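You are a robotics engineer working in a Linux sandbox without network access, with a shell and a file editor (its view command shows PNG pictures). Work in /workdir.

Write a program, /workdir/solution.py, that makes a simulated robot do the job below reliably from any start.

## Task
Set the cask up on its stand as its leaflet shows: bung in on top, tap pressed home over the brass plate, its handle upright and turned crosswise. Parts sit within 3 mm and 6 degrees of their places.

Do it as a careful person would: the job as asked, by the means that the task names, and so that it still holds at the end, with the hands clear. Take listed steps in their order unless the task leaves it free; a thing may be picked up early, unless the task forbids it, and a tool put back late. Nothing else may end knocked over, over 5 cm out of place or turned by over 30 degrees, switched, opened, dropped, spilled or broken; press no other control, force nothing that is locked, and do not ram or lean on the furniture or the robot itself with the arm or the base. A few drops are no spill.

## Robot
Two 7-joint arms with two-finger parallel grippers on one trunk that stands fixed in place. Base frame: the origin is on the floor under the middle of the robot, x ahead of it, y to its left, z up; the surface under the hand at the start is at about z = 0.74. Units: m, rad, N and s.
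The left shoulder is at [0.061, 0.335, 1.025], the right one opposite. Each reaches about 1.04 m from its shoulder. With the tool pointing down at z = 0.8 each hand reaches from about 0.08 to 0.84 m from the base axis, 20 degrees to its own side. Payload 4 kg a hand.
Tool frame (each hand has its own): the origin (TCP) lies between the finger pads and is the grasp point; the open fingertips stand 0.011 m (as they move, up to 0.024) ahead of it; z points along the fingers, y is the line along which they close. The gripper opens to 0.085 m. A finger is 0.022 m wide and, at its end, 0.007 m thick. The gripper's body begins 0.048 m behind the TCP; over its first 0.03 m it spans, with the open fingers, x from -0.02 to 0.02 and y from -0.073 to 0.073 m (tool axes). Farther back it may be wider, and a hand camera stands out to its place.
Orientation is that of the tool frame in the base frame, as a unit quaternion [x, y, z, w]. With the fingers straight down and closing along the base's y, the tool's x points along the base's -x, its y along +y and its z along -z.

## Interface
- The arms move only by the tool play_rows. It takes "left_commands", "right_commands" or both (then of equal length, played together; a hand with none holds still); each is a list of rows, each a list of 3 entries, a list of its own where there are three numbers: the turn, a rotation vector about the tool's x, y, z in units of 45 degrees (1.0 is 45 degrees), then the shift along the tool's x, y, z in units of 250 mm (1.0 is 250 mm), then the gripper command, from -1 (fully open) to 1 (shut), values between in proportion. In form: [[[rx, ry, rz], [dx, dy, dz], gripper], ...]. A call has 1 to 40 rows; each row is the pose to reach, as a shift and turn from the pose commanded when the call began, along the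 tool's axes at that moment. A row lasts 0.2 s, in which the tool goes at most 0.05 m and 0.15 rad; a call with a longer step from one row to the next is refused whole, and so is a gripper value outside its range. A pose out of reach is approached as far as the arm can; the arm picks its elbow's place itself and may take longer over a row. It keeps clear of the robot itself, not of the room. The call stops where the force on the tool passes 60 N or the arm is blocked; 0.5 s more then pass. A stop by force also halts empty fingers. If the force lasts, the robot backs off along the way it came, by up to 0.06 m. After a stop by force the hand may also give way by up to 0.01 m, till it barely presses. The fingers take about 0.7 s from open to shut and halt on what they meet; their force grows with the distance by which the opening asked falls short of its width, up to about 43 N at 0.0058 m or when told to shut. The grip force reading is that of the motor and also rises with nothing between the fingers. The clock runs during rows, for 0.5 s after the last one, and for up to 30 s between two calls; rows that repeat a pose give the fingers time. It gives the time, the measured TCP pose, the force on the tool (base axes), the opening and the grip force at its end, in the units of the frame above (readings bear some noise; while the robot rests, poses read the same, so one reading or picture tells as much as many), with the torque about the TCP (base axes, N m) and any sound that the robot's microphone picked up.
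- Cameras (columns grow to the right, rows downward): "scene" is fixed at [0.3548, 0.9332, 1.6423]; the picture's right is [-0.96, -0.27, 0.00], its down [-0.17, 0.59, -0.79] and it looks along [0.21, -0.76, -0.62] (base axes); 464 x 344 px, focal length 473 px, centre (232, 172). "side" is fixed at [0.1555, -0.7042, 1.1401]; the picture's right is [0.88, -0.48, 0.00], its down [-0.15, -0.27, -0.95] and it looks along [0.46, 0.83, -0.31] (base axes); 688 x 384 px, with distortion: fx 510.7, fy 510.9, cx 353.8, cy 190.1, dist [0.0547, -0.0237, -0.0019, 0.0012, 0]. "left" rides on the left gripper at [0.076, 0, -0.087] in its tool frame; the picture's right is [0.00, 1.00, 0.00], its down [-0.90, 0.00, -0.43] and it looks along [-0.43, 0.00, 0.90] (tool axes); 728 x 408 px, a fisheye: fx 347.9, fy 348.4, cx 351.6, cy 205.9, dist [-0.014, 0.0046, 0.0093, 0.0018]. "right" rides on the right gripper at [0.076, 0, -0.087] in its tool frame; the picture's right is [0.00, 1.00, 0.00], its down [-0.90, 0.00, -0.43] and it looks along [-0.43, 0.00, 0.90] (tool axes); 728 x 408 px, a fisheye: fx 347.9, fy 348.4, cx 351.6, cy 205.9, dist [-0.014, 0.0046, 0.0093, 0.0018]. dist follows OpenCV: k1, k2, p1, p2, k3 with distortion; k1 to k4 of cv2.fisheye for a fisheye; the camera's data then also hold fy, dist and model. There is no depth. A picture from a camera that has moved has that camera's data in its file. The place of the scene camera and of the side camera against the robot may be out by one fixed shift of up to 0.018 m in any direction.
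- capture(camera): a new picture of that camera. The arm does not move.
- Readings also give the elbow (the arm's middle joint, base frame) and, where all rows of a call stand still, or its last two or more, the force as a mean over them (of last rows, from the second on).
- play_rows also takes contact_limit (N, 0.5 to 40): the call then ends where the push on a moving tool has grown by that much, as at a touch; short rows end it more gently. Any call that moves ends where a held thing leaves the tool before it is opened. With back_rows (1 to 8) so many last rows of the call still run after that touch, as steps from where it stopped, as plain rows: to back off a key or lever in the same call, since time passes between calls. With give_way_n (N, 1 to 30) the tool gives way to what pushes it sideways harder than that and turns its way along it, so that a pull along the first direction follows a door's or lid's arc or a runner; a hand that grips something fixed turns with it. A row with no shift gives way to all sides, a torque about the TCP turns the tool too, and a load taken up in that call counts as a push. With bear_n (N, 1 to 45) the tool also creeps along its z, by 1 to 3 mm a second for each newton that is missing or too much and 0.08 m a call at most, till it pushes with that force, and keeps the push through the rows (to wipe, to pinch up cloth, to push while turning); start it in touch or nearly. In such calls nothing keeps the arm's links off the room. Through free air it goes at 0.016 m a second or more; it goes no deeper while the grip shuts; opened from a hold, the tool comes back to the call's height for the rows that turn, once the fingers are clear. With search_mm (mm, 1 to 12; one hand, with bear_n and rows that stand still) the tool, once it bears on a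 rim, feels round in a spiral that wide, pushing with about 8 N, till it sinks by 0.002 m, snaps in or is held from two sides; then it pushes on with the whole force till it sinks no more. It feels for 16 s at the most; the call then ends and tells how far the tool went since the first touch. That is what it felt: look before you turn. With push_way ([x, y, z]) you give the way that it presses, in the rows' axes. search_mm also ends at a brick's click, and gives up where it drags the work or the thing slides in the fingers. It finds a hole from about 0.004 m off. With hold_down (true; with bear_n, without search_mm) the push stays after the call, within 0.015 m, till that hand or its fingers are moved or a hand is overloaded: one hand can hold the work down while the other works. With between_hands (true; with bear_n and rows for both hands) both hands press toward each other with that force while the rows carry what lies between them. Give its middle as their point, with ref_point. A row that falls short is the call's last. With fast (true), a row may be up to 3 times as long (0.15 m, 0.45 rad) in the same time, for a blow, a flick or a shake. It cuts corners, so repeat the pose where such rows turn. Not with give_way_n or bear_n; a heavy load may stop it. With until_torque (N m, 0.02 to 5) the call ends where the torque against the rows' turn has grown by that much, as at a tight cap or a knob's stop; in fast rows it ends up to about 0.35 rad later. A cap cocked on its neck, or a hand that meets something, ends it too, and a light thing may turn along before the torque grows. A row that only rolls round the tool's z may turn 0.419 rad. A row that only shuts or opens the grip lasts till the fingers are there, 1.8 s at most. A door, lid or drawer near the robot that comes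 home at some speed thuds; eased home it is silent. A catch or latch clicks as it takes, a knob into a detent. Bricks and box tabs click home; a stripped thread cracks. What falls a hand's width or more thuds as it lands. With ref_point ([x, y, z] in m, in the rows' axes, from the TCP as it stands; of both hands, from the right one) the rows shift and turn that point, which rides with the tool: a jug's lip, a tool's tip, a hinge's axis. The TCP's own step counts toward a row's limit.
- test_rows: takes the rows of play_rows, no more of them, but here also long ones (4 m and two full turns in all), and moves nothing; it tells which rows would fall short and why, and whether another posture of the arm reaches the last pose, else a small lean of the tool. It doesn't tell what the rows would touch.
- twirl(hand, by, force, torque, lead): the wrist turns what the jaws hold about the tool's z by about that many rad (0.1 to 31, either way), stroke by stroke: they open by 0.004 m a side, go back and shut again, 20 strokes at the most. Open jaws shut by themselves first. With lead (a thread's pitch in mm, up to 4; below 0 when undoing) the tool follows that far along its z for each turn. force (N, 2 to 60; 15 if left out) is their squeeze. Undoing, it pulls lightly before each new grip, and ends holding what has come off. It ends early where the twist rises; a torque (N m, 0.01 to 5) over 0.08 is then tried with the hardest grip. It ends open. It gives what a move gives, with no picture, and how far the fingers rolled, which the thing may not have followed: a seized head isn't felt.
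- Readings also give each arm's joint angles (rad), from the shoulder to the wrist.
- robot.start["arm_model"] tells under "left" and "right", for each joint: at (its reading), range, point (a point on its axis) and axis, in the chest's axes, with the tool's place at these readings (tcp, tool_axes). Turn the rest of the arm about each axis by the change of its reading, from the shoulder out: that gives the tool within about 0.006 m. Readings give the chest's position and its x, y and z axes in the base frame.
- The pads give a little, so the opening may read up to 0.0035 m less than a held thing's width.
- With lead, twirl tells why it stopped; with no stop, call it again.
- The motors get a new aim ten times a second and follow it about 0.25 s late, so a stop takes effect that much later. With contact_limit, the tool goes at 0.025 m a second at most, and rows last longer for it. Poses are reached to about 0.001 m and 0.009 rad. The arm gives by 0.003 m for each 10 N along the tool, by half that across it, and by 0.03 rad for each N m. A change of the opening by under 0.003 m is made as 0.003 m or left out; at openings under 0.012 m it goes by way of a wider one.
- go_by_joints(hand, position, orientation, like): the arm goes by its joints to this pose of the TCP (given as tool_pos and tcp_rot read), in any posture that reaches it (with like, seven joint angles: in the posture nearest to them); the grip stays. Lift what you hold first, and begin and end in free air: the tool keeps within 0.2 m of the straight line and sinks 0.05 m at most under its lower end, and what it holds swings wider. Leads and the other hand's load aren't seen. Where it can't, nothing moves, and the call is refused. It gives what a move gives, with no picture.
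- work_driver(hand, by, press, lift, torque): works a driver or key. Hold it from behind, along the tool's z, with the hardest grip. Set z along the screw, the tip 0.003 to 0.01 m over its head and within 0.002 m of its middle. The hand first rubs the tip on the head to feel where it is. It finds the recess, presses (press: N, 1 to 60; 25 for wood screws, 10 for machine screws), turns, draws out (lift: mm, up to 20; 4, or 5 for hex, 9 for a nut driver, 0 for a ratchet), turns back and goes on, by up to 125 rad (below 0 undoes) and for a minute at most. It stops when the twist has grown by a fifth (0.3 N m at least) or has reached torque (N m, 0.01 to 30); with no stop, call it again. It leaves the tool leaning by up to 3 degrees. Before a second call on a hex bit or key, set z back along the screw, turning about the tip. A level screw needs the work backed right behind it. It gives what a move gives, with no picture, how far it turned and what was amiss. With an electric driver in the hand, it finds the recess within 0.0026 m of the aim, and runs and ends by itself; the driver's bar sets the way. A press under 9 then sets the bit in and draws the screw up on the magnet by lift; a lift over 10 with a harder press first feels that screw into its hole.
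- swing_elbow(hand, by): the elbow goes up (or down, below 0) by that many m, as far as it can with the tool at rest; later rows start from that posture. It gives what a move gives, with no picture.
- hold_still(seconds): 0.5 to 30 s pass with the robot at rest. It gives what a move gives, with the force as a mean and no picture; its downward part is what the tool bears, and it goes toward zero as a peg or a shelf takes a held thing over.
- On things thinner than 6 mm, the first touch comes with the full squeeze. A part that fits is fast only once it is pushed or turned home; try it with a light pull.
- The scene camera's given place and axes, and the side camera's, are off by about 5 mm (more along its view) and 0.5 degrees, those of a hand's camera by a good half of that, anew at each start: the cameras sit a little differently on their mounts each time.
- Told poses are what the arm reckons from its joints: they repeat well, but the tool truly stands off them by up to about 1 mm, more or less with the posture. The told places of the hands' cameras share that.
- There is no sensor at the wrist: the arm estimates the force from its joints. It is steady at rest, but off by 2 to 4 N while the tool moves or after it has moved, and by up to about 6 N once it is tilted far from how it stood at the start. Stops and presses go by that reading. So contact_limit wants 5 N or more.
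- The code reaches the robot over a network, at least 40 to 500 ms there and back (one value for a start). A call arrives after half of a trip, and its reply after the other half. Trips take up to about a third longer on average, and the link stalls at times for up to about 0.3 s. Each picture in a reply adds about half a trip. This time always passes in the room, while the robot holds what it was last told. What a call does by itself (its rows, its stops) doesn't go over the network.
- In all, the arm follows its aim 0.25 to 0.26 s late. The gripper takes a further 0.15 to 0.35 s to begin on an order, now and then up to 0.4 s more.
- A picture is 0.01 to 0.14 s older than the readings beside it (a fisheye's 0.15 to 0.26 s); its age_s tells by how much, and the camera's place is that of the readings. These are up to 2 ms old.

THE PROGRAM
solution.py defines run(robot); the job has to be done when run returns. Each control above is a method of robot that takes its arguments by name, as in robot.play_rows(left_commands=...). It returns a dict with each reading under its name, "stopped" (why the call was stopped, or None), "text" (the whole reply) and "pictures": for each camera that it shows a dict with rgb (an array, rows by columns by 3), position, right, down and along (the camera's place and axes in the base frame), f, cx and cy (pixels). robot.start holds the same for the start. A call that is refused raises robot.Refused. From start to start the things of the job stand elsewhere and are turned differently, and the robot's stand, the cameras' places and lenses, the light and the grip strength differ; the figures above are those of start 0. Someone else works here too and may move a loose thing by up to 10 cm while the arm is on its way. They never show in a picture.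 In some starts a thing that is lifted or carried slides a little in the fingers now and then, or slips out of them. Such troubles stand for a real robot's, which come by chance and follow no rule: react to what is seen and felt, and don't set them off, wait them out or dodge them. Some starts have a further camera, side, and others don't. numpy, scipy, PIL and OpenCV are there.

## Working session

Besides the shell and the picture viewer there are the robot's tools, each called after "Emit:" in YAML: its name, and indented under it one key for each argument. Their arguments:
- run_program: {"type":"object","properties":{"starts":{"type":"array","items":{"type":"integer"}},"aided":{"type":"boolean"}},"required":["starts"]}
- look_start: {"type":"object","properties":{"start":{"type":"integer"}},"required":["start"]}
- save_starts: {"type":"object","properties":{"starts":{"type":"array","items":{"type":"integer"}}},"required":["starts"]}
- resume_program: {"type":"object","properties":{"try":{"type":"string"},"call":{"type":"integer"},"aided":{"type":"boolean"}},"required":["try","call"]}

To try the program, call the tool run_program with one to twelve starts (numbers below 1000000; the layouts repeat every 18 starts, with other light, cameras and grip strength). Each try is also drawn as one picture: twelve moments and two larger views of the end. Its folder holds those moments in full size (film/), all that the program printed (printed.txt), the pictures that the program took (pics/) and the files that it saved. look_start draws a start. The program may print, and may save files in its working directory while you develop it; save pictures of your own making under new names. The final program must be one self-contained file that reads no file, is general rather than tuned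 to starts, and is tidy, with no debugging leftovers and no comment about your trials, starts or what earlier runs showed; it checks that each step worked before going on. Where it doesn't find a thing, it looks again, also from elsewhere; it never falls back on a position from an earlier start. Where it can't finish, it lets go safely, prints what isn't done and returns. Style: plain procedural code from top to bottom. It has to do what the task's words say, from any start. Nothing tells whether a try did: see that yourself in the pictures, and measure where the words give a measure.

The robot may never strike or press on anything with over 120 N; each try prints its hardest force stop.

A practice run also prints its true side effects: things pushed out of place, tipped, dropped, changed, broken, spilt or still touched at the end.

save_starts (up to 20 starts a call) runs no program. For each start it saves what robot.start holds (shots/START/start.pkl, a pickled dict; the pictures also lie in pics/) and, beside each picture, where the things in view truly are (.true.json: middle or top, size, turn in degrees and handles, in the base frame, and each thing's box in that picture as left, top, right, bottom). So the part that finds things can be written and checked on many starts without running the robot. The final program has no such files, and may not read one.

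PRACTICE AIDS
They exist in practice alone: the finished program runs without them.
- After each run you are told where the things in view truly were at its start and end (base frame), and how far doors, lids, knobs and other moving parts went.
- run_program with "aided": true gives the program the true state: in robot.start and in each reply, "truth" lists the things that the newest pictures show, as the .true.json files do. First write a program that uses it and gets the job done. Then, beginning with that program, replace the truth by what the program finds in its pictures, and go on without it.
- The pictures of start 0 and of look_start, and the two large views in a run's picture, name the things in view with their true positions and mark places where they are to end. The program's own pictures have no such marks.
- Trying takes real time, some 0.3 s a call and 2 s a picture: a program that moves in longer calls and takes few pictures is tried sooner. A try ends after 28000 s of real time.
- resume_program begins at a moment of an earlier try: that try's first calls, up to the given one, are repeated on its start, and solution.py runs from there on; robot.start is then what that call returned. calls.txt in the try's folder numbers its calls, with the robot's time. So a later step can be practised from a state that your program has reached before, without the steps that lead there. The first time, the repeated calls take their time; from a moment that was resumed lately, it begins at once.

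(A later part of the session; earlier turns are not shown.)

```bash
cd /workdir; cat src/c_vision.py src/g_find.py; cat w/hook.py; cat w/lg.sh w/sum.sh w/c.sh
```

```text
# ---------------------------------------------------------------- pictures

def make_view(hand, picture, hands):
    """A hand camera's picture with all that is needed to measure in it (hands: told pose and opening)."""
    told = np.eye(4)
    u, _, v = np.linalg.svd(np.stack([picture['right'], picture['down'], picture['along']], 1))
    told[:3, :3], told[:3, 3] = u @ v, picture['position']
    image = cv2.GaussianBlur(np.asarray(picture['rgb'], np.float32), (0, 0), 0.6)
    return {'hand': hand, 'told': told, 'hands': hands, 'image': image,
            'carried': {name: world[name] for name, _, _ in held.values()},
            'focal': vec(picture['f'], picture['fy']), 'centre': vec(picture['cx'], picture['cy']),
            'dist': vec(*picture['dist'])}


def camera(view):
    return shift(bias[view['hand']]) @ view['told'] @ mount[view['hand']]


def project(view, points):
    local = apply(inverse(camera(view)), points)
    across = np.hypot(local[..., 0], local[..., 1]) + 1e-12
    angle = np.arctan2(across, local[..., 2])
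    square, k = np.minimum(angle, 1.3) ** 2, view['dist']
    angle = angle * (1 + square * (k[0] + square * (k[1] + square * (k[2] + square * k[3]))))
    return local[..., :2] * (angle / across)[..., None] * view['focal'] + view['centre']


def in_frame(view, pixels):
    rows, columns = view['image'].shape[:2]
    return ((pixels > 3).all(-1) & (pixels < (columns - 4, rows - 4)).all(-1)
            & (np.linalg.norm((pixels - view['centre']) / view['focal'], axis=-1) < 1.02))


def behind_hand(view, hand, points):
    """Which points that hand hides."""
    pose, opening = view['hands'][hand]
    to_tool = inverse(shift(bias[hand]) @ pose)
    start = apply(to_tool, camera(view)[:3, 3])
    ways = apply(to_tool, points) - start + 1e-9
    boxes = np.delete(hand_boxes(opening), [1, 2, 3] if hand == view['hand'] else [], 0)
    reach = np.sort([(boxes[:, 0] + side * (boxes[:, 1] + 0.0005) - start) / ways[:, None] for side in (1, -1)], 0)
    enter, leave = reach[0].max(2), reach[1].min(2)
    return ((enter < leave) & (enter > 0) & (enter < 0.995)).any(1)


def in_sight(view, points, name=None):
    """Which points are in the picture, hidden neither by a hand nor by another part."""
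    eye = camera(view)[:3, 3]
    free = in_frame(view, project(view, points))
    for hand, (pose, _) in view['hands'].items():
        if np.linalg.norm(pose[:3, 3] - eye) < 0.35:
            free &= ~behind_hand(view, hand, points)
    ways = unit(eye - points)
    for other, pose in {**world, **view['carried']}.items():
        along = np.maximum(0, ((pose[:3, 3] - points) * ways).sum(1))
        near = free & (np.linalg.norm(points + along[:, None] * ways - pose[:3, 3], axis=1) < SIZE[kind(other)] + 0.003)
        if other != name and near.any():
            steps = np.geomspace(0.002, 0.05, 10)
            if SIZE[kind(other)] < 0.1:
                steps = np.maximum(0.002, along[near, None] + np.linspace(-1, 1, 21) * SIZE[kind(other)])
            rays = points[near, None] + ways[near, None] * steps[..., None]
            free[near] = (distance(other, apply(inverse(pose), rays)) > np.minimum(0.001, 0.1 * steps - 0.0008)).all(1)
    return free


def visible_outline(view, name, pose):
    points, tangents = outline(name, apply(inverse(pose), camera(view)[:3, 3]))
    points, tangents = apply(pose, points), tangents @ pose[:3, :3].T
    free = in_sight(view, points, name)
    return points[free], tangents[free]


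def normals_at(view, points, tangents):
    pixels = project(view, points)
    along = unit(project(view, points + 0.0002 * tangents) - pixels)
    return pixels, along[:, ::-1] * (1, -1)


def match_edges(view, points, tangents, span):
    """For each point the offset (px, along its normal) of the best edge within span, and its strength."""
    pixels, normals = normals_at(view, points, tangents)
    offsets = np.arange(-span - 1.5, span + 1.6, 0.5)
    profile = 0
    for aside in (-1.5, 0, 1.5):
        line = (pixels + aside * normals[:, ::-1] * (1, -1))[:, None] + normals[:, None] * offsets[:, None]
        line = line.astype(np.float32)
        profile += cv2.remap(view['image'], line[..., 0], line[..., 1], cv2.INTER_CUBIC,
                             borderMode=cv2.BORDER_REPLICATE) / 3
    slope = np.linalg.norm(profile[:, 2:] - profile[:, :-2], axis=2)
    contrast = slope / (profile[:, 1:-1].mean(2) + 40)
    middle = slope[:, 1:-1]
    peaks = (middle >= slope[:, :-2]) & (middle > slope[:, 2:])
    offsets = offsets[2:-2]
    merit = peaks * np.minimum(contrast[:, 1:-1], 0.25) * np.exp(-0.7 * (offsets / span) ** 2)
    best, row = merit.argmax(1), np.arange(len(points))
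    before, at, after = slope[row, best], slope[row, best + 1], slope[row, best + 2]
    fine = np.clip(0.25 * (before - after) / np.minimum(before - 2 * at + after, -1e-6), -0.25, 0.25)
    strength = np.clip((contrast[row, best + 1] - 0.025) / 0.06, 0, 1) * peaks[row, best]
    return pixels, normals, offsets[best] + fine, strength


def fit(views, freedom, spans=(7, 5, 3, 2, 2), calibrate=None):
    """Moves parts in world till their outlines lie on the pictures' edges.

    freedom gives for each part a matrix whose columns are the twists by which it may be off.
    With calibrate, that hand's camera mount is corrected too. Returns for each part the share
    of its visible outline that lies on an edge.
    """
    names = list(freedom)
    sigma = block_diag(*freedom.values(), loose(4, 4, 0.4, 0.4))
    moved, support = np.zeros(len(sigma)), {}
    if calibrate:
        moved[-6:] = np.linalg.solve(sigma[-6:, -6:], difference(np.eye(4), mount[calibrate]))
    for span in spans:
        rows, misses, weights = [], [], []
        hits = {name: [] for name in names}
        for view in views:
            eye = camera(view)
            for index, name in enumerate(names):
                points, tangents = visible_outline(view, name, world[name])
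                if len(points) < 4:
                    continue
                pixels, normals, offset, strength = match_edges(view, points, tangents, span)
                pull = np.stack([((project(view, points + 1e-5 * a) - pixels) * normals).sum(1) / 1e-5
                                 for a in (X, Y, Z)], 1)
                row = np.zeros((len(points), len(sigma)))
                row[:, 6 * index:6 * index + 6] = np.c_[pull, np.cross(points - world[name][:3, 3], pull)]
                if view['hand'] == calibrate:
                    row[:, -6:] = -np.c_[pull @ eye[:3, :3], np.cross(points - eye[:3, 3], pull) @ eye[:3, :3]]
                rows.append(row @ sigma)
                misses.append(offset)
                weights.append(strength)
                hits[name].append(strength * (np.abs(offset) < 1.5))
        support = {n: np.concatenate(h).sum() / max(20, sum(map(len, h))) if h else 0.0 for n, h in hits.items()}
        if not rows:
            break
        rows, misses, weights = np.vstack(rows), np.concatenate(misses), np.concatenate(weights)
        step = np.zeros(len(sigma))
        for scale in (span, span / 2, span / 3, span / 4):
            weighted = rows.T * weights / (1 + ((misses - rows @ step) / scale) ** 2) ** 2
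            step = np.linalg.solve(weighted @ rows + np.eye(len(sigma)), weighted @ misses - moved)
        moved += step
        step = sigma @ step
        for index, name in enumerate(names):
            world[name] = nudged(world[name], step[6 * index:6 * index + 6])
        if calibrate:
            mount[calibrate] = nudged(mount[calibrate], step[-6:])
    return support


def loose(level, height, tilt, yaw):
    """How far a part may be off: across and up (mm), tilted and turned (degrees)."""
    return np.diag(np.r_[vec(level, level, height) / 1000, np.radians([tilt, tilt, yaw])])


# ---------------------------------------------------------------- looking round

def look_at(hand, target, yaw, lean, away):
    """A list with one picture of the target, or an empty one if the hand cannot get there."""
    pose = viewpoint(target, yaw, lean, away)
    while room_for(hand, pose) < 0.025 and pose[2, 3] < 1.1:
        pose = shift(0, 0, 0.02) @ pose
    way = route(hand, aim[hand], pose)
    if not reachable(hand, way):
        return []
    park(other(hand))
    move(hand, *way)
    return [look(hand)]


def look_round(target, away):
    """Pictures of a spot from three sides, as far as the arms reach."""
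    nearer = next(iter(held), 'right' if target[1] < world['board'][1, 3] + 0.1 else 'left')
    views = []
    for hand in (nearer, other(nearer)):
        for yaw, lean in sorted(((15, 5), (95, 0), (175, -15)),
                                key=lambda v: abs(v[0] - abs(wrist_yaw(hand, aim[hand])))):
            views += look_at(hand, target, yaw * SIDE[hand], lean, away)
        if len(views) > 1:
            break
    return views


def on_board(x, y, z=0.015):
    return apply(world['board'], vec(x, y, z))


def find(name, views=(), near=None):
    """Finds a part: in the given pictures, then in new ones near its last place, then all over the table."""
    spots = [on_board(x, y) for x, y in ((0, -0.26), (0, 0.26), (0, 0), (0.15, -0.42), (0.15, 0.42))]
    if near is not None:
        spots = [near] + sorted(spots, key=lambda spot: np.linalg.norm(spot - near))
    best = 0, world.get(name)
    for spot in spots:
        views = list(views) or look_round(vec(*spot[:2], 0.77), 0.32)
        support = search(views, name, spot - (0.24, 0.17, 0), spot + (0.24, 0.17, 0))
        if support < 0.72 and spot is near:
            support = search(views, name, spot - 0.06, spot + 0.06, askew=True) or support
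        if 0 < support < 0.72:
            middle = world[name][:3, 3]
            views = look_round(middle, 0.22)
            support = search(views, name, middle - 0.025, middle + 0.025, askew=True)
        if support > best[0]:
            best = support, world[name]
        if support > 0.72:
            if name == 'cask':
                refit(views, name, loose(3, 1, 5, 3))
            return
        views = ()
    if best[1] is not None:
        world[name] = best[1]
    if best[0] < 0.6:
        raise Trouble('the %s is nowhere to be seen' % name)


def find_board():
    """Finds the board with the plinth on it, from above."""
    for x, height in ((0.37, 1.09), (0.3, 1.12), (0.45, 1.1)):
        drive({hand: [shift(x, 0.05 + 0.19 * side, height) @ turn(Z, 8 * side) @ DOWN]
               for hand, side in SIDE.items()})
        views = [look(hand) for hand in SIDE]
        if search(views, 'plinth', (0.25, -0.25), (0.75, 0.35), 0.5):
            middle = world['plinth'][:3, 3]
            if search(views, 'board', middle - 0.02, middle + 0.02, 0.5) or search(views, 'board', middle - 0.12, middle + 0.12, 0.5):
                return views
    raise Trouble('the board and the plinth are nowhere to be seen')


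def calibrate(hand, views):
    """Corrects a hand camera's mount from its pictures of the plinth and the board."""
    own = [view for view in views if view['hand'] == hand]
    for name, height in (('board', 0.005), ('plinth', 0.019)):
        world[name] = shift(*world[name][:2, 3], TABLE + height) @ turn(Z, heading(world[name]))
    fit(own, {'plinth': loose(5, 0, 0, 2), 'board': loose(5, 0.3, 0, 2)}, (12, 9, 6, 4, 3, 2, 2), calibrate=hand)


def survey():
    """Calibrates both hand cameras and finds every part."""
    views = find_board()
    for hand, x, y, yaw, lean, away in (
            ('left', 0.06, 0.1, 10, 20, 0.42), ('left', 0, 0.04, 90, 0, 0.3), ('left', 0, 0.04, 170, -10, 0.3),
            ('right', 0.06, -0.16, -10, 20, 0.4), ('right', 0.02, -0.22, -90, 0, 0.33),
            ('right', 0.06, -0.22, -180, -15, 0.33), ('right', 0, 0, -170, -10, 0.26),
            ('right', 0, 0, -90, 0, 0.26), ('right', 0, 0, -10, 0, 0.26)):
        views += look_at(hand, on_board(x, y), yaw, lean, away)
    calibrate('left', views)
    by_left = world['plinth']
    calibrate('right', views)
    bias['left'] = world['plinth'][:3, 3] - by_left[:3, 3]
    aim['left'] = shift(bias['left']) @ aim['left']
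    if search(views, 'leaflet', on_board(0.18, -0.25), on_board(0.36, 0.25), 0.6) < 0.6:
        world['leaflet'] = world['board'] @ shift(0.22, 0, -0.005)
    usual = {'cask': (0, 0.22), 'first cradle': (0.105, -0.2), 'second cradle': (0.03, -0.2), 'tap': (-0.089, -0.16)}
    missing = [name for name, place in usual.items()
               if search(views, name, on_board(*place) - 0.012, on_board(*place) + 0.012) < 0.7]
    for name in missing:
        world.pop(name, None)
    for name in missing + ['bung', 'handle']:
        if search(views, name, on_board(-0.2, -0.42), on_board(0.2, 0.42)) < 0.72:
            doubted.add(name)
    if 'cask' in world:
        refit(views, 'cask', loose(3, 1, 5, 3))


import pickle as _pk, time, traceback
_n=[0]; LOG=open('log.txt','w',buffering=1)
def L(*a): print('%.0f'%now.get('clock',0),*a,file=LOG)
def r1(v,k=1000): return np.round(np.asarray(v)*k,1).tolist()
_look=look
def look(hand):
    v=_look(hand); r=robot.cap; p=r['pictures'][hand]; v['truth']=r.get('truth'); v['n']=_n[0]
    _pk.dump({'pic':{'rgb':cv2.imencode('.png',p['rgb'])[1]},'view':{k:x for k,x in v.items() if k!='image'},'bias':dict(bias),'truth':r.get('truth'),'world':dict(world),'mount':dict(mount),'held':dict(held),'clock':now['clock']},open('v%03d.pkl'%_n[0],'wb'))
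    _n[0]+=1
    return v
def vs_truth(views,name):
    T=[t for v in views for t in v['truth'] or [] if t['name'].split()[-1]==kind(name)]
    if not T: return ''
    t=min(T[::-1],key=lambda t:round(np.linalg.norm(world[name][:3,3]-t['centre']),2))
    return 'err %s tilt %s'%(r1(world[name][:3,3]-t['centre']),t['tilt'])
def ps(T): return '%s %s'%(np.round(T[:3,3]*1000,1).tolist(),np.round(np.degrees(Rotation.from_matrix(T[:3,:3]).as_rotvec()),1).tolist())
def tw(t): return '%s %s'%(r1(t[:3]),r1(t[3:],57.3))
def extra(r): return [l for l in r['text'].split('\n') if not l.startswith(('left_','right_','chest','clock')) and 'joints allow' not in l and l.strip()]
class Spy:
    def __init__(s,r): s.r=r; s.start=r.start; s.Refused=r.Refused; s.last=''; s.calls=0
    def __getattr__(s,n):
        f=getattr(s.r,n)
        def g(**k):
            try: o=f(**k)
            except s.Refused as e: L('REFUSED',n,e); raise
            s.calls+=1
            if n=='capture': s.cap=o
            if n=='test_rows': s.last=o['text']
            elif n!='capture':
                x=[l[:150] for l in o['text'].split('\n') if l.startswith(('heard','stopped')) or 'out of reach' in l]
                if n=='go_by_joints': L('  joints',k['hand'],np.round(now[k['hand']+'_joint angles'],1).tolist())
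                if x or o['stopped']: L('    !!',s.calls,x or o['stopped'])
            return o
        return g
def wrap(name,after=None,before=None):
    f=globals()[name]
    def g(*a,**k):
        b=before(*a,**k) if before else None; t=time.time()
        o=f(*a,**k)
        if after: L(after(o,b,time.time()-t,*a,**k))
        return o
    globals()[name]=g
_fit=fit; LAST={}
def fit(*a,**k):
    s=_fit(*a,**k); LAST.update(s); return s
wrap('search',lambda o,b,t,views,name,*a,**k:'  search %s: %.2f (%d views, %.0fs)'%(name,o,len(views),t))
wrap('refit',lambda o,b,t,views,name,*a,**k:'  refit %s v%s %s %.2f d %s %s'%(name,[v['n'] for v in views][-3:],o,LAST.get(name,0),tw(difference(b,world[name])),vs_truth(views,name)),lambda views,name,*a,**k:world[name])
wrap('choose_grasp',lambda o,b,t,name,*a:'plan %s %.0fs '%(name,t)+('none' if not o else '%s open %.0f hold %s pick yaw %.0f %s goal yaw %.0f %s'%(o[0],o[3]*1000,r1(inverse(o[1])[:3,3]),*[x for P in(world[name],o[4]) for y,l in [wrist_angles(o[0],P@inverse(o[1]))] for x in (y,r1(l[:2],57.3))])))
wrap('check_grip',lambda o,b,t,hand,views:'  grip v%s %.2f %.0fs w %.1f d %s %s'%([v['n'] for v in views],LAST[held[hand][0]],t,1000*width(hand),tw(difference(b,held[hand][1])),vs_truth(views,held[hand][0])),lambda hand,views:held[hand][1])
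wrap('advance',lambda o,b,t,hand,way,length,*a:'  advance %s gone %.1f of %.1f lag %s F %s moved %s'%(hand,o*1000,length*1000,r1(aim[hand][:3,3]-tool(hand)[:3,3]),r1(force(hand),1),r1(tool(hand)[:3,3]-b[:3,3])),lambda hand,*a:tool(hand))
wrap('misfit',lambda o,b,t,name:'MISFIT %s %.1f mm %.1f deg %s'%(name,o[0]*1000,o[1],r1(apply(inverse(seat(name)),world[name][:3,3]))))
wrap('reachable',lambda o,b,t,hand,poses:'  reach %s %s'%(hand,o or robot.last[:200]))
VERB=[False]
_drive=drive
def drive(ways,pace=0.04,rest=0):
    o=_drive(ways,pace,rest)
    if len(ways)==2 and pace<0.01: L('    two',*['%s p %s lag %s F %s'%(h[0],r1(tool(h)[:3,3]),r1(aim[h][:3,3]-tool(h)[:3,3]),r1(force(h),1)) for h in SIDE])
    return o
_print=print
def print(*a,**k):
    if 'file' not in k: L('PRINT',*a)
    if a and a[0]=='Trying again:': L('   at',*['%s %s q%s'%(h[0],r1(tool(h)[:3,3]),np.round(now[h+'_joint angles'],1).tolist()) for h in SIDE])
    _print(*a,**k)
_run=run
def run(r):
    t=time.time()
    try: _run(Spy(r))
    except Exception: L(traceback.format_exc()); print('CRASH',traceback.format_exc()[-600:])
    print('%.0f s robot, %.0f s real, done %s setbacks %s'%(now['clock'],time.time()-t,len(done),setbacks))
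def truth_line(v):
    T={}
    for t in v.get('truth') or []: T.setdefault(t['name'].split()[-1][:4],[]).append(t)
    if 'plin' not in T: return ''
    B=T['plin'][0]['centre']
    return 'B %s y%.0f | '%([round(c*1000) for c in B[:2]],T['plin'][0]['yaw'])+' '.join('%s%s y%.0f t%.0f'%(n,[round((c-b)*1000) for c,b in zip(t['centre'],B[:2]+[0])],t['yaw'],t['tilt']) for n in ('cask','tap','hand','bung') for t in T.get(n,[]) if np.linalg.norm(np.subtract(t['centre'],B))<0.17 and t['centre'][2]>0.82)
wrap('measure_in_place',lambda o,b,t,views,name:'SEATED %s %s'%(name,truth_line(views[-1])))
_ph=squeeze_tap
def capy(hand,d):
    P,A_,tcp=arm_axes(hand,vec(*now[hand+'_joint angles'])); u=np.cross(A_,tcp-P)@d; g=np.cross(A_,(tcp+P[5])/2-P)@(-12*Z)
    return [round((9-np.sign(u[i])*g[i])/(abs(u[i])+1e-3)) for i in (4,5)]
def squeeze_tap():
    FS.clear(); c=capy('right',-X),capy('left',X); _ph(); L('PRESS snap',bool(snapped),'forces',FS[-5:],'cap',c)
FS=[]
_note=note
def note(r):
    _note(r)
    if 'left_wrist_force' in r: FS.append((round(r['right_wrist_force'][0]),round(r['left_wrist_force'][0])))

wrap('brace',lambda o,b,t,hand,push:'  brace %s %s -> %s q %s'%(hand,b,now[hand+'_elbow'],now[hand+'_joint angles']),lambda hand,push:now[hand+'_elbow'])
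wrap('press_bung',lambda o,b,t:'BUNG pressed, max F %s'%max(FZ[-22:]))
FZ=[]
_note2=note
def note(r):
    _note2(r)
    if 'left_wrist_force' in r: FZ.append(max(r['right_wrist_force'][2],r['left_wrist_force'][2]))
#!/bin/bash
# lg.sh RUN from to [pattern to drop]
d=$(ls -d /workdir/runs/$1* | head -1)
awk -v a=$2 -v b=$3 '$1+0>=a && $1+0<=b || $1+0==0' $d/log.txt | grep -v -e "reach .* True" -e "    two" -e "${4:-zzzz}" | sed 's/, / /g; s/ True//; s/-0\.0\b/0/g; s/\b0\.0\b/0/g' | cut -c1-170
#!/bin/bash
# sum.sh RUN : short summary of each start
for d in $(ls -d /workdir/runs/$1* | sort -V); do echo "== $(basename $d)"; grep -h -e PRINT -e PRESS -e '!!' -e Traceback -e REFUSED $d/log.txt | grep -v "heard: snap" | sed 's/, / /g; s/; the commanded.*//' | cut -c1-150; grep SEATED $d/log.txt | tail -1 | sed 's/, / /g'; done
#!/bin/bash
sed 's/, / /g; s/ True//; s/-0\.0\b/0/g; s/\b0\.0\b/0/g; s/; the commanded.*//; s/Trying again: //' | cut -c1-${1:-140}
```

```bash
cd /workdir; w/sum.sh 035; ls runs | tail -8; ls runs/035_*11*/ | grep -v pkl; cat src/b_shapes.py | sed -n 1,130p
```

```text
== 035_start5
364 PRESS snap True forces [(-30 31) (-33 33) (-6 5) (-6 5) (-3 2)] cap ([218 124] [40 45])
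567 PRINT The cask is set up.
567 PRINT 567 s robot 569 s real done 6 setbacks []
562 SEATED bung B [458 52] y-90 | cask[29 -1 848] y-90 t90 tap[-49 0 848] y-90 t90 hand[-58 0 852] y90 t3 bung[29 0 902] y31 t0
== 035_start6
285 PRINT Trying again: the tap is not where it was
447 PRESS snap True forces [(-38 38) (-38 35) (-5 5) (-6 5) (-2 1)] cap ([82 50] [41 40])
488 PRINT Trying again: the cask does not sit right
727 PRINT The cask is set up.
727 PRINT 727 s robot 673 s real done 6 setbacks ['tap' 'cask']
722 SEATED bung B [559 2] y-90 | cask[30 0 848] y-90 t90 tap[-48 0 848] y-90 t90 hand[-57 0 852] y-90 t1 bung[31 0 902] y-28 t0
== 035_start9
386 PRESS snap True forces [(-32 35) (-34 37) (-6 4) (-5 4) (-2 0)] cap ([91 64] [42 45])
423 PRINT Trying again: the cask does not sit right
547 PRINT Trying again: the bung is not where it was
830 PRINT Trying again: the cask does not sit right
909 PRINT The cask is set up.
909 PRINT 909 s robot 811 s real done 6 setbacks ['cask' 'bung' 'cask']
905 SEATED bung B [459 -49] y-90 | cask[30 0 848] y-90 t90 tap[-48 1 848] y-90 t90 hand[-57 0 852] y-90 t5 bung[31 0 902] y32 t0
== 035_start11
251 PRINT Trying again: the cask does not sit right
433 PRESS snap True forces [(-33 38) (-34 32) (-4 2) (-2 2) (0 0)] cap ([191 61] [45 46])
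446     !! 345 ['right hand out of reach approached as far as the arm can: row 19 (row 19: joint 6 7 at its end (1 is at the shoulder); short by 0.007
647 PRINT The cask is set up.
647 PRINT 647 s robot 595 s real done 6 setbacks ['cask']
642 SEATED bung B [409 1] y-90 | cask[29 0 848] y-90 t90 tap[-49 1 848] y-90 t90 hand[-58 1 852] y-90 t2 bung[29 4 901] y117 t3
== 035_start13
368 PRESS snap True forces [(-34 37) (-4 8) (-3 7) (-5 6) (-2 3)] cap ([67 43] [41 41])
504 PRINT Trying again: the right hand cannot get where it is needed
539 PRINT Trying again: the right hand cannot get where it is needed
574 PRINT Trying again: the right hand cannot get where it is needed
604 PRINT Trying again: the right hand cannot get where it is needed
639 PRINT Trying again: the right hand cannot get where it is needed
675 PRINT Trying again: the right hand cannot get where it is needed
712 PRINT Trying again: the right hand cannot get where it is needed
742 PRINT Trying again: the right hand cannot get where it is needed
777 PRINT Trying again: the right hand cannot get where it is needed
811 PRINT Trying again: the right hand cannot get where it is needed
832 PRINT Not done: bung last check
832 PRINT 832 s robot 732 s real done 5 setbacks ['bung' 'bung' 'bung' 'bung' 'bung' 'bung' 'bung' 'bung' 'bung' 'bung']
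474 SEATED handle B [558 51] y-90 | cask[28 0 848] y-90 t90 tap[-50 1 848] y-90 t90 hand[-59 1 852] y89 t2
== 035_start14
233 PRINT Trying again: the cask is not where it was
358 PRINT Trying again: the tap has slid too far in the fingers
508 PRESS snap True forces [(-30 31) (-34 34) (-4 5) (-5 4) (-2 0)] cap ([113 53] [48 37])
631 PRINT Trying again: the right hand cannot get where it is needed
673 PRINT Trying again: the right hand cannot get where it is needed
710 PRINT Trying again: the right hand cannot get where it is needed
836 PRINT The cask is set up.
836 PRINT 836 s robot 734 s real done 6 setbacks ['cask' 'tap' 'bung' 'bung' 'bung']
831 SEATED bung B [559 151] y-90 | cask[29 0 848] y-90 t90 tap[-49 1 848] y-90 t90 hand[-58 0 852] y-90 t4 bung[29 0 902] y175 t0
033_start13
034_start13
035_start11
035_start13
035_start14
035_start5
035_start6
035_start9
calls.txt
film
film.png
log.txt
pics
printed.txt
solution.py
# ---------------------------------------------------------------- the parts' shapes

SLOTS = (0.07, -0.01)
# the leaflet's steps: each part, what it goes into and its place there
STEPS = {
    'first cradle': ('plinth', shift(SLOTS[0], 0, 0.027)),
    'second cradle': ('plinth', shift(SLOTS[1], 0, 0.027)),
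    'cask': ('plinth', shift(0.03, 0, 0.089)),
    'tap': ('cask', shift(-0.0785, 0, 0)),
    'handle': ('tap', shift(-0.0092, 0, 0.004)),
    'bung': ('cask', shift(0, 0, 0.054)),
}
# which way a part goes in, and how far
ENTRY = {'cradle': (-Z, 0.013), 'tap': (X, 0.019), 'handle': (-Z, 0.032), 'bung': (-Z, 0.015)}
PRESSED = ('tap', 'bung')
# the turns that leave a part looking the same
TWINS = {'cradle': [np.eye(4), turn(Z, 180)], 'cask': [np.eye(4)], 'tap': [np.eye(4), turn(X, 180)],
         'handle': [np.eye(4), turn(Z, 180)], 'bung': [turn(Z, a) for a in range(0, 360, 45)]}
ARC_RADIUS, ARC_MIDDLE = 0.054, 0.0617
# the holders and rails that are fixed on the board: middle and half sizes
FIXTURES = ([((-0.085, -0.23, 0.016), (0.013, 0.013, 0.011)), ((-0.085, -0.3, 0.01), (0.018, 0.018, 0.005))]
            + [((x, -0.2, 0.009), (0.0035, 0.025, 0.004)) for x in (0.0197, 0.0403, 0.0947, 0.1153)]
            + [((0, y, 0.008), (0.045, 0.004, 0.003)) for y in (0.19, 0.25)])


def belly(x):
    """The cask's radius along its axis."""
    return 0.055 - 0.0088 * (x / 0.075) ** 2


def straight(a, b, face1, face2, step, rounding=0.0):
    """Samples of an edge as rows: point, tangent, the two faces' normals, rounding."""
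    count = max(2, int(np.linalg.norm(b - a) / step))
    points = a + np.outer((np.arange(count) + 0.7) / (count + 0.4), b - a)
    return np.c_[points, np.tile(np.r_[unit(b - a), face1, face2, rounding], (count, 1))]


def circle(middle, axis, radius, step, face1, face2=None, rounding=0.0):
    """Samples of a round edge. A face is given as (outward, along the axis)."""
    count = max(16, int(2 * np.pi * radius / step))
    angle = np.arange(count)[:, None] * 2 * np.pi / count
    out = np.cos(angle) * Y + np.sin(angle) * np.cross(axis, Y)
    faces = [unit(f[0] * out + f[1] * axis) for f in (face1, face2 or face1)]
    return np.c_[middle + radius * out, np.cross(axis, out), faces[0], faces[1], np.full(count, rounding)]


def box(middle, half, step, rounding=0.0):
    half, edges = vec(*half) - rounding, []
    for along, first, second in ((X, Y, Z), (Y, Z, X), (Z, X, Y)):
        for a in (first, -first):
            for b in (second, -second):
                corner = middle + (a + b) * half
                edges.append(straight(corner - along * half, corner + along * half, a, b, step, rounding))
    return edges


def plinth_edges():
    edges = box(vec(0, 0, 0), (0.105, 0.07, 0.009), 0.008)
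    edges.append(circle(vec(-0.076, 0, 0.0096), Z, 0.022, 0.004, (0, 1)))
    for x in SLOTS:
        corners = [vec(x + a * 0.0064, b * 0.0504, 0.009) for a, b in ((-1, -1), (1, -1), (1, 1), (-1, 1))]
        edges += [straight(corners[i - 1], corners[i], Z, Z, 0.004) for i in range(4)]
    return edges


def cradle_edges():
    horn = np.arccos((ARC_MIDDLE - 0.031) / ARC_RADIUS)
    arc = [(ARC_RADIUS * np.sin(a), ARC_MIDDLE - ARC_RADIUS * np.cos(a)) for a in np.linspace(horn, -horn, 13)]
    profile = [vec(0, y, z) for y, z in [(-0.05, -0.031), (0.05, -0.031), (0.05, 0.031)] + arc + [(-0.05, 0.031)]]
    faces = [unit(np.cross(profile[i] - profile[i - 1], X)) for i in range(len(profile))]
    edges = []
    for i, corner in enumerate(profile):
        edges += [straight(profile[i - 1] + 0.006 * s, corner + 0.006 * s, faces[i], s, 0.004) for s in (X, -X)]
        following = faces[(i + 1) % len(faces)]
        if faces[i] @ following < 0.9:
            edges.append(straight(corner - 0.006 * X, corner + 0.006 * X, faces[i], following, 0.003))
    return edges


def cask_edges():
    edges = []
    for s in (1, -1):
        for x in (0.024, 0.034, 0.062, 0.074):
            edges.append(circle(s * x * X, X, belly(x), 0.006, (1, s * 3.1 * x)))
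        edges.append(circle(s * 0.0745 * X, X, 0.0455, 0.006, (1, s * 0.2), (0, s), 0.0005))
        edges.append(circle(s * 0.075 * X, X, 0.0398, 0.008, (0, s)))
    hole = circle(vec(0, 0, 0), Z, 0.0103, 0.0012, (0, 1))
    hole[:, 2] = np.sqrt(belly(hole[:, 0]) ** 2 - hole[:, 1] ** 2) - 0.0002
    return edges + [hole, circle(-0.0684 * X, X, 0.007, 0.0012, (0, -1))]


def tap_edges():
    return box(vec(-0.0095, 0, 0), (0.0195, 0.011, 0.011), 0.003) + [
        circle(vec(-0.0092, 0, s * 0.011), Z, 0.0052, 0.0015, (0, s)) for s in (1, -1)] + [
        circle(0.027 * X, X, 0.0051, 0.003, (1, 0), (0, 1), 0.0015)]


def handle_edges():
    return box(vec(0, 0, 0.0162), (0.0063, 0.0177, 0.0087), 0.002, 0.002) + [
        circle(-0.0222 * Z, Z, 0.0027, 0.002, (1, 0), (0, -1), 0.002)]


def bung_edges():
    return [circle(0.0128 * Z, Z, 0.014, 0.002, (1, 0), (0, 1), 0.002),
            circle(-0.0002 * Z, Z, 0.014, 0.002, (1, 0), (0, -1), 0.002),
            circle(-0.012 * Z, Z, 0.008, 0.002, (1, 0), (0, -1), 0.002)]


def board_edges():
    return [e for e in box(vec(0, 0, 0), (0.1643, 0.3843, 0.005), 0.015) if e[:, 2].min() > 0]


def leaflet_edges():
    corners = [vec(x, y, z) for x, y, z in ((0, -0.21, 0), (0, 0.21, 0), (0.1345, 0.21, 0.265), (0.1345, -0.21, 0.265))]
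    return [straight(corners[i - 1], corners[i], Z, Z, 0.012) for i in range(4)]


def round_side(axis, stations, radius):
    """The side of a turned piece: its axis, stations along it, and the radius and slope at each."""
    radius = np.broadcast_to(radius, stations.shape)
    return axis, stations, radius, np.gradient(radius, stations)


STAVES = np.linspace(-0.072, 0.072, 25)
SHAPES = {
    'board': (board_edges(), []),
    'leaflet': (leaflet_edges(), []),
    'plinth': (plinth_edges(), []),
    'cradle': (cradle_edges(), []),
    'cask': (cask_edges(), [round_side(X, STAVES, belly(STAVES))]),
```

```bash
cd /workdir; for s in 11 6; do d=runs/035_start$s; t=$(grep PRESS $d/log.txt | head -1 | cut -d' ' -f1); echo "== $s $t"; awk -v a=$((t-26)) -v b=$((t+1)) '$1+0>=a && $1+0<=b' $d/log.txt | grep -v "reach" | w/c.sh 190; done; sed -n 130,230p src/b_shapes.py | grep -n -A22 "def finger_reach"
```

```text
== 11 433
411   advance right gone 8.2 of 12.0 lag [4.4 0 -0.3] F [-6.7 0.6 1.6] moved [8.2 -0.9 0.1]
413     two r p [325.1 -3.7 853.1] lag [5.5 0.4 -0.5] F [-8.7 0.5 2.0] l p [531.4 8.9 859.0] lag [-5.4 -1.0 -0.2] F [7.2 -0.6 -0.6]
414     two r p [324.8 -3.4 852.7] lag [6.8 0.4 -0.2] F [-10.9 -0.2 2.3] l p [530.9 9.1 859.5] lag [-7.9 -1.8 -0.7] F [10.3 -0.1 -0.1]
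415     two r p [324.3 -3.2 852.3] lag [8.3 0.2 0.3] F [-12.9 -0.9 2.4] l p [530.6 8.9 860.6] lag [-10.6 -2.4 -2.0] F [14.4 0.7 0.1]
417     two r p [323.4 -3.4 852.4] lag [10.2 0.4 0.6] F [-15.2 -0.5 3.4] l p [529.4 8.7 860.3] lag [-12.4 -2.8 -2.8] F [17.8 0.3 1.3]
418     two r p [322.7 -2.7 852.9] lag [11.9 -0.3 0.5] F [-17.2 -1.5 4.7] l p [528.7 8.8 859.9] lag [-14.7 -3.3 -3.2] F [21.3 -0.2 0.3]
420     two r p [322.1 -3.4 852.9] lag [13.5 0 0.5] F [-18.9 -1.2 4.5] l p [527.6 9.1 860.2] lag [-16.6 -4.1 -4.1] F [23.8 -0.3 1.4]
421     two r p [321.4 -3.3 852.9] lag [15.2 0 0.5] F [-21.6 -1.5 5.5] l p [527.1 9.2 860.2] lag [-19.2 -5.0 -4.9] F [25.9 0.8 0.6]
422     two r p [320.8 -3.3 853.4] lag [16.8 0 0] F [-24.0 -0.7 5.8] l p [526.5 9.2 859.2] lag [-21.6 -5.8 -4.6] F [27.4 1.1 2.6]
424     two r p [319.9 -3.3 852.8] lag [18.8 0 0.2] F [-27.0 -1.5 6.3] l p [525.7 9.0 859.7] lag [-23.6 -6.3 -5.2] F [30.1 0.2 1.2]
425     two r p [319.2 -3.4 852.5] lag [21.2 0.1 0.6] F [-30.4 -2.0 7.0] l p [524.7 8.9 860.4] lag [-25.0 -6.9 -6.3] F [33.7 0.2 0.7]
426     two r p [319.5 -3.3 852.9] lag [23.0 0.1 0.5] F [-33.1 -1.5 7.5] l p [524.9 8.5 859.3] lag [-27.1 -7.0 -6.1] F [37.5 0.8 1.4]
426     !! 334 ['heard: snap']
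428     two r p [320.7 -3.5 853.6] lag [23.8 0.3 -0.2] F [-33.5 -2.0 6.2] l p [524.1 11.2 855.0] lag [-28.3 -10.0 -2.0] F [32.4 3.9 0.5]
431     two r p [320.8 -3.0 853.9] lag [1.9 -0.5 -0.3] F [-3.5 1.4 1.2] l p [524.4 11.4 855.4] lag [-2.3 -0.2 -0.4] F [1.7 -2.2 -2.8]
432     two r p [320.3 -3.1 853.2] lag [2.2 -0.6 -0.3] F [-2.5 3.4 0.7] l p [524.3 10.0 856.8] lag [-2.5 -1.1 0.8] F [2.3 -0.8 -2.1]
433     two r p [320.2 -2.4 853.3] lag [0.1 -0.7 -0.1] F [0.2 3.2 0.3] l p [524.5 9.8 856.7] lag [-0.2 0.2 0.1] F [0.4 -2.8 -0.9]
433 PRESS snap forces [(-33 38) (-34 32) (-4 2) (-2 2) (0 0)] cap ([191 61] [45 46])
== 6 447
426   advance right gone 6.6 of 12.0 lag [5.9 -1.0 0.7] F [-11.7 -2.0 3.5] moved [6.6 -0.5 -0.4]
428     two r p [472.5 -2.8 851.2] lag [7.5 -1.3 1.2] F [-13.9 -2.2 3.7] l p [677.5 9.5 858.6] lag [-4.1 -1.8 -0.1] F [10.2 1.7 -0.9]
429     two r p [471.7 -2.7 851.6] lag [9.3 -1.7 1.2] F [-15.5 -2.2 3.4] l p [676.6 9.8 859.0] lag [-6.2 -2.8 -0.9] F [14.3 2.1 -0.3]
430     two r p [470.6 -2.5 851.8] lag [11.4 -2.1 1.1] F [-19.6 -2.4 4.6] l p [675.4 9.6 858.7] lag [-8.0 -3.5 -1.2] F [19.4 1.5 -0.2]
432     two r p [469.5 -2.8 851.5] lag [13.5 -2.2 1.3] F [-22.6 -2.8 5.4] l p [674.2 10.1 859.6] lag [-9.8 -4.7 -2.5] F [22.5 0.3 1.0]
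433     two r p [469.0 -2.9 851.1] lag [15.7 -2.3 1.8] F [-25.0 -3.4 5.1] l p [673.7 10.0 859.4] lag [-11.6 -5.6 -3.4] F [26.1 1.3 0.9]
434     two r p [468.7 -2.7 851.5] lag [18.0 -2.7 1.9] F [-28.0 -4.0 6.2] l p [673.4 10.0 858.8] lag [-13.3 -6.7 -3.7] F [29.2 1.1 0.3]
436     two r p [468.6 -2.7 851.3] lag [20.3 -3.0 2.2] F [-31.3 -3.9 6.4] l p [673.1 10.0 858.8] lag [-14.8 -7.7 -4.2] F [32.6 1.9 0.6]
437     two r p [468.9 -2.4 851.5] lag [22.3 -3.5 2.3] F [-33.8 -4.1 6.8] l p [673.4 9.6 858.2] lag [-16.8 -8.3 -4.1] F [34.7 0.8 1.4]
438     two r p [469.2 -2.0 852.1] lag [24.1 -4.4 1.8] F [-36.6 -4.1 6.5] l p [673.8 9.5 857.6] lag [-19.1 -8.9 -3.6] F [36.6 0.4 2.1]
440     two r p [470.0 -2.8 851.4] lag [25.3 -4.4 2.2] F [-38.1 -3.1 6.4] l p [674.1 10.5 857.7] lag [-21.5 -10.5 -3.3] F [38.0 -1.2 3.1]
440     !! 298 ['heard: snap']
442     two r p [471.2 -3.4 851.7] lag [25.6 -4.0 2.1] F [-38.1 -4.5 7.1] l p [673.5 13.9 854.3] lag [-23.3 -15.3 0.4] F [35.1 2.6 2.8]
444     two r p [470.2 -1.5 851.0] lag [3.0 -1.9 0.7] F [-4.8 -0.5 3.0] l p [672.9 13.8 854.4] lag [-1.4 0.1 -0.1] F [4.9 1.2 0.1]
446     two r p [469.6 -2.4 851.2] lag [3.5 -2.1 1.0] F [-6.4 -0.5 2.9] l p [673.3 12.8 856.1] lag [-1.9 -2.6 0.8] F [5.2 4.3 -1.1]
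447     two r p [468.7 -1.5 850.3] lag [0.9 -0.9 0.9] F [-1.9 0.2 1.2] l p [673.3 13.1 855.4] lag [0 -0.3 0.7] F [1.0 2.5 0.3]
447 PRESS snap forces [(-38 38) (-38 35) (-5 5) (-6 5) (-2 1)] cap ([82 50] [41 40])
84:def finger_reach(opening):
85-    """How far the fingertips stand ahead of the TCP."""
86-    return np.sqrt(0.0565 ** 2 - (opening / 2 - 0.005) ** 2) - 0.0315
87-
88-
89-def hand_boxes(opening):
90-    """Boxes (middle, half sizes) round a gripper, its wrist and its camera, in the tool frame."""
91-    tip, inner = finger_reach(opening), opening / 2
92-    boxes = [((0, 0, -0.064), (0.02, max(0.064, inner + 0.031), 0.016)),
93-             ((0, 0, -0.15), (0.047, 0.047, 0.072)),
94-             ((0.083, 0, -0.101), (0.024, 0.022, 0.024)),
95-             ((0.06, 0, -0.17), (0.035, 0.046, 0.025))]
96-    for s in (1, -1):
97-        boxes += [((0, s * (inner + 0.004), tip - 0.019), (0.011, 0.004, 0.019)),
98-                  ((0, s * (inner + 0.011), tip - 0.026), (0.008, 0.004, 0.014)),
99-                  ((0, s * (inner + 0.011), tip - 0.054), (0.019, 0.012, 0.016)),
100-                  ((0, s * (inner + 0.028), tip - 0.06), (0.014, 0.008, 0.012))]
101-    return boxes
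```

```bash
cd /workdir; cat w/mkres.py; cat w/e9.py; cat w/mk.sh; w/lg.sh 035_start14 455 600 | grep -v "^.* brace" | cut -c1-150
```

```text
"""mkres.py RUN n [RUN n ...]: restore(r) for several starts, told apart by the right hand's place"""
import sys,pickle,glob,numpy as np
print('STATES=[]; array=np.array')
for run,n in zip(sys.argv[1::2],sys.argv[2::2]):
    d=pickle.load(open(glob.glob('/workdir/runs/%s*/v%03d.pkl'%(run,int(n)))[0],'rb'))
    print('STATES.append((%r,%s))'%(d['clock'],','.join('{%s}'%', '.join('%r: array(%r)'%(a,b.tolist()) for a,b in d[k].items()) for k in('world','mount','bias'))))
print('''
def restore(r):
    global robot
    robot=Spy(r); now.update(r.start)
    c,w,m,b=min(STATES,key=lambda s:abs(s[0]-now['clock'])); world.update(w); mount.update(m); bias.update(b)
    for h in SIDE: aim[h]=tool(h); asked[h]=width(h)
def go_on(r):
    for _ in range(20):
        try:
            if next_step(): print('finished'); break
        except (Trouble, r.Refused) as trouble:
            print('Trying again:', trouble); setbacks.append(due()); back_off()
            if setbacks.count(due())>3: break
''')
_sq=squeeze_tap
def squeeze_tap():
    global A0
    A0={h:tool(h) for h in SIDE}; _sq(); A0=None
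A0=None
_dr=drive
def drive(ways,pace=0.04,rest=0):
    o=_dr(ways,pace,rest)
    if A0: L('  sq',*['%s %s F%d'%(h[0],tw(difference(A0[h],tool(h))),force(h)[0]) for h in SIDE])
    return o
wrap('raise_elbow',lambda o,b,t,hand:'  elbow %s %s -> %s q %s'%(hand,b,now[hand+'_elbow'],now[hand+'_joint angles']),lambda hand:now[hand+'_elbow'])
def run(r):
    restore(r)
    for n in('first cradle','second cradle','cask'): tick_off(n)
    views=[look('right')]; confirm(views,'cask',loose(3,0.5,2,1)); measure_in_place(views,'tap')
    go_on(r)
#!/bin/bash
cd /workdir; cat src/[a-y]_*.py "$@" > solution.py; python3 -c "import ast;ast.parse(open('solution.py').read())"
460   refit plinth v[56 57] 0.99 d [0.4 -0.1 0.4] [0 0 -0.4] err [2.6 0.6 -0.5] tilt 0
460   refit cask v[56 57] 0.93 d [2.2 0.1 -0.2] [0 0.1 -0.3] err [1.6 0 0.7] tilt 90
460   refit tap v[56 57] 0.93 d [-1.9 0.2 -1.6] [0.1 -0.9 -0.1] err [1.1 0.3 -0.1] tilt 93
460 SEATED tap B [559 150] y-90 | cask[32 1 848] y-90 t90 tap[-48 1 847] y-90 t93
488   advance left gone 4.4 of 5.0 lag [-0.7 0 0.3] F [0 0.6 0.3] moved [-4.4 -0.1 0.2]
493   advance right gone 3.1 of 12.0 lag [4.0 -0.7 -0.2] F [-7.0 -3.1 2.6] moved [3.1 -0.1 0.7]
503     !! 355 ['heard: snap']
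508 PRESS snap forces [(-30 31) (-34 34) (-4 5) (-5 4) (-2 0)] cap ([113 53] [48 37])
518   joints left [-1.1 0.8 -1.7 1.5 0.8 1.7 1.3]
528   joints right [-0.8 0.9 -1.8 1.6 0.9 1.8 1.0]
533   reach right right hand would fall short: row 15 16 17 18 19 20 (row 15: joint 4 6 at its end (1 is at the shoulder); short by 0.009 m and 0 rad;
544   refit plinth v[58 59] 0.98 d [-0.3 1.0 0.2] [0 0 0.1] err [2.3 0.6 -0.4] tilt 0
544   refit cask v[58 59] 0.98 d [-1.5 1.3 0.9] [0.5 0 -0.6] err [1.7 0.8 0.5] tilt 90
544   refit tap v[58 59] 0.93 d [0.7 -0.1 -0.1] [3.7 -0.3 0] err [1.9 0.8 0.3] tilt 90
544 SEATED tap B [559 151] y-90 | cask[29 0 848] y-91 t90 tap[-49 1 848] y-91 t90
544 MISFIT tap 0.1 mm 3.7 deg [0 0 -0.1]
544 MISFIT cask 1.5 mm 0.8 deg [-1.2 0.3 0.8]
549 plan handle 0s right open 52 hold [4.0 0 30.7] pick yaw -106 [-0.1 0.1] goal yaw -1 [3.7 -0.3]
554   refit handle v[60] 1.00 d [-0.5 0.2 0.1] [0.3 0.1 -0.1] err [1.3 0.5 0.2] tilt 0
557   refit handle v[60 61] 0.98 d [0.2 0 -0.1] [0 -0.1 0] err [1.5 0.5 0.1] tilt 0
567   refit tap v[62] 0.92 d [0.2 -0.5 0] [0 0 -0.2] err [1.5 0.3 0.3] tilt 90
567   grip v[62] 0.92 0s w 36.0 d [-0.4 0.6 -0.1] [0 -0.3 0] err [1.0 0.7 0.3] tilt 4
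576   refit tap v[62 63] 0.97 d [0.2 0.4 -0.4] [0.3 0 0.2] err [1.7 0.7 -0.1] tilt 90
577   refit tap v[64] 0.91 d [0.8 -1.4 -0.4] [0 0 0] err [2.5 -0.7 -0.5] tilt 90
577   grip v[63 64] 0.89 0s w 36.0 d [-1.4 0.3 1.2] [0.2 0.3 0] err [2.2 0.8 -1.2] tilt 4
591   advance right gone 33.6 of 34.5 lag [-0.1 0 -0.4] F [-0.1 -0.2 1.2] moved [1.0 2.2 -33.5]
```

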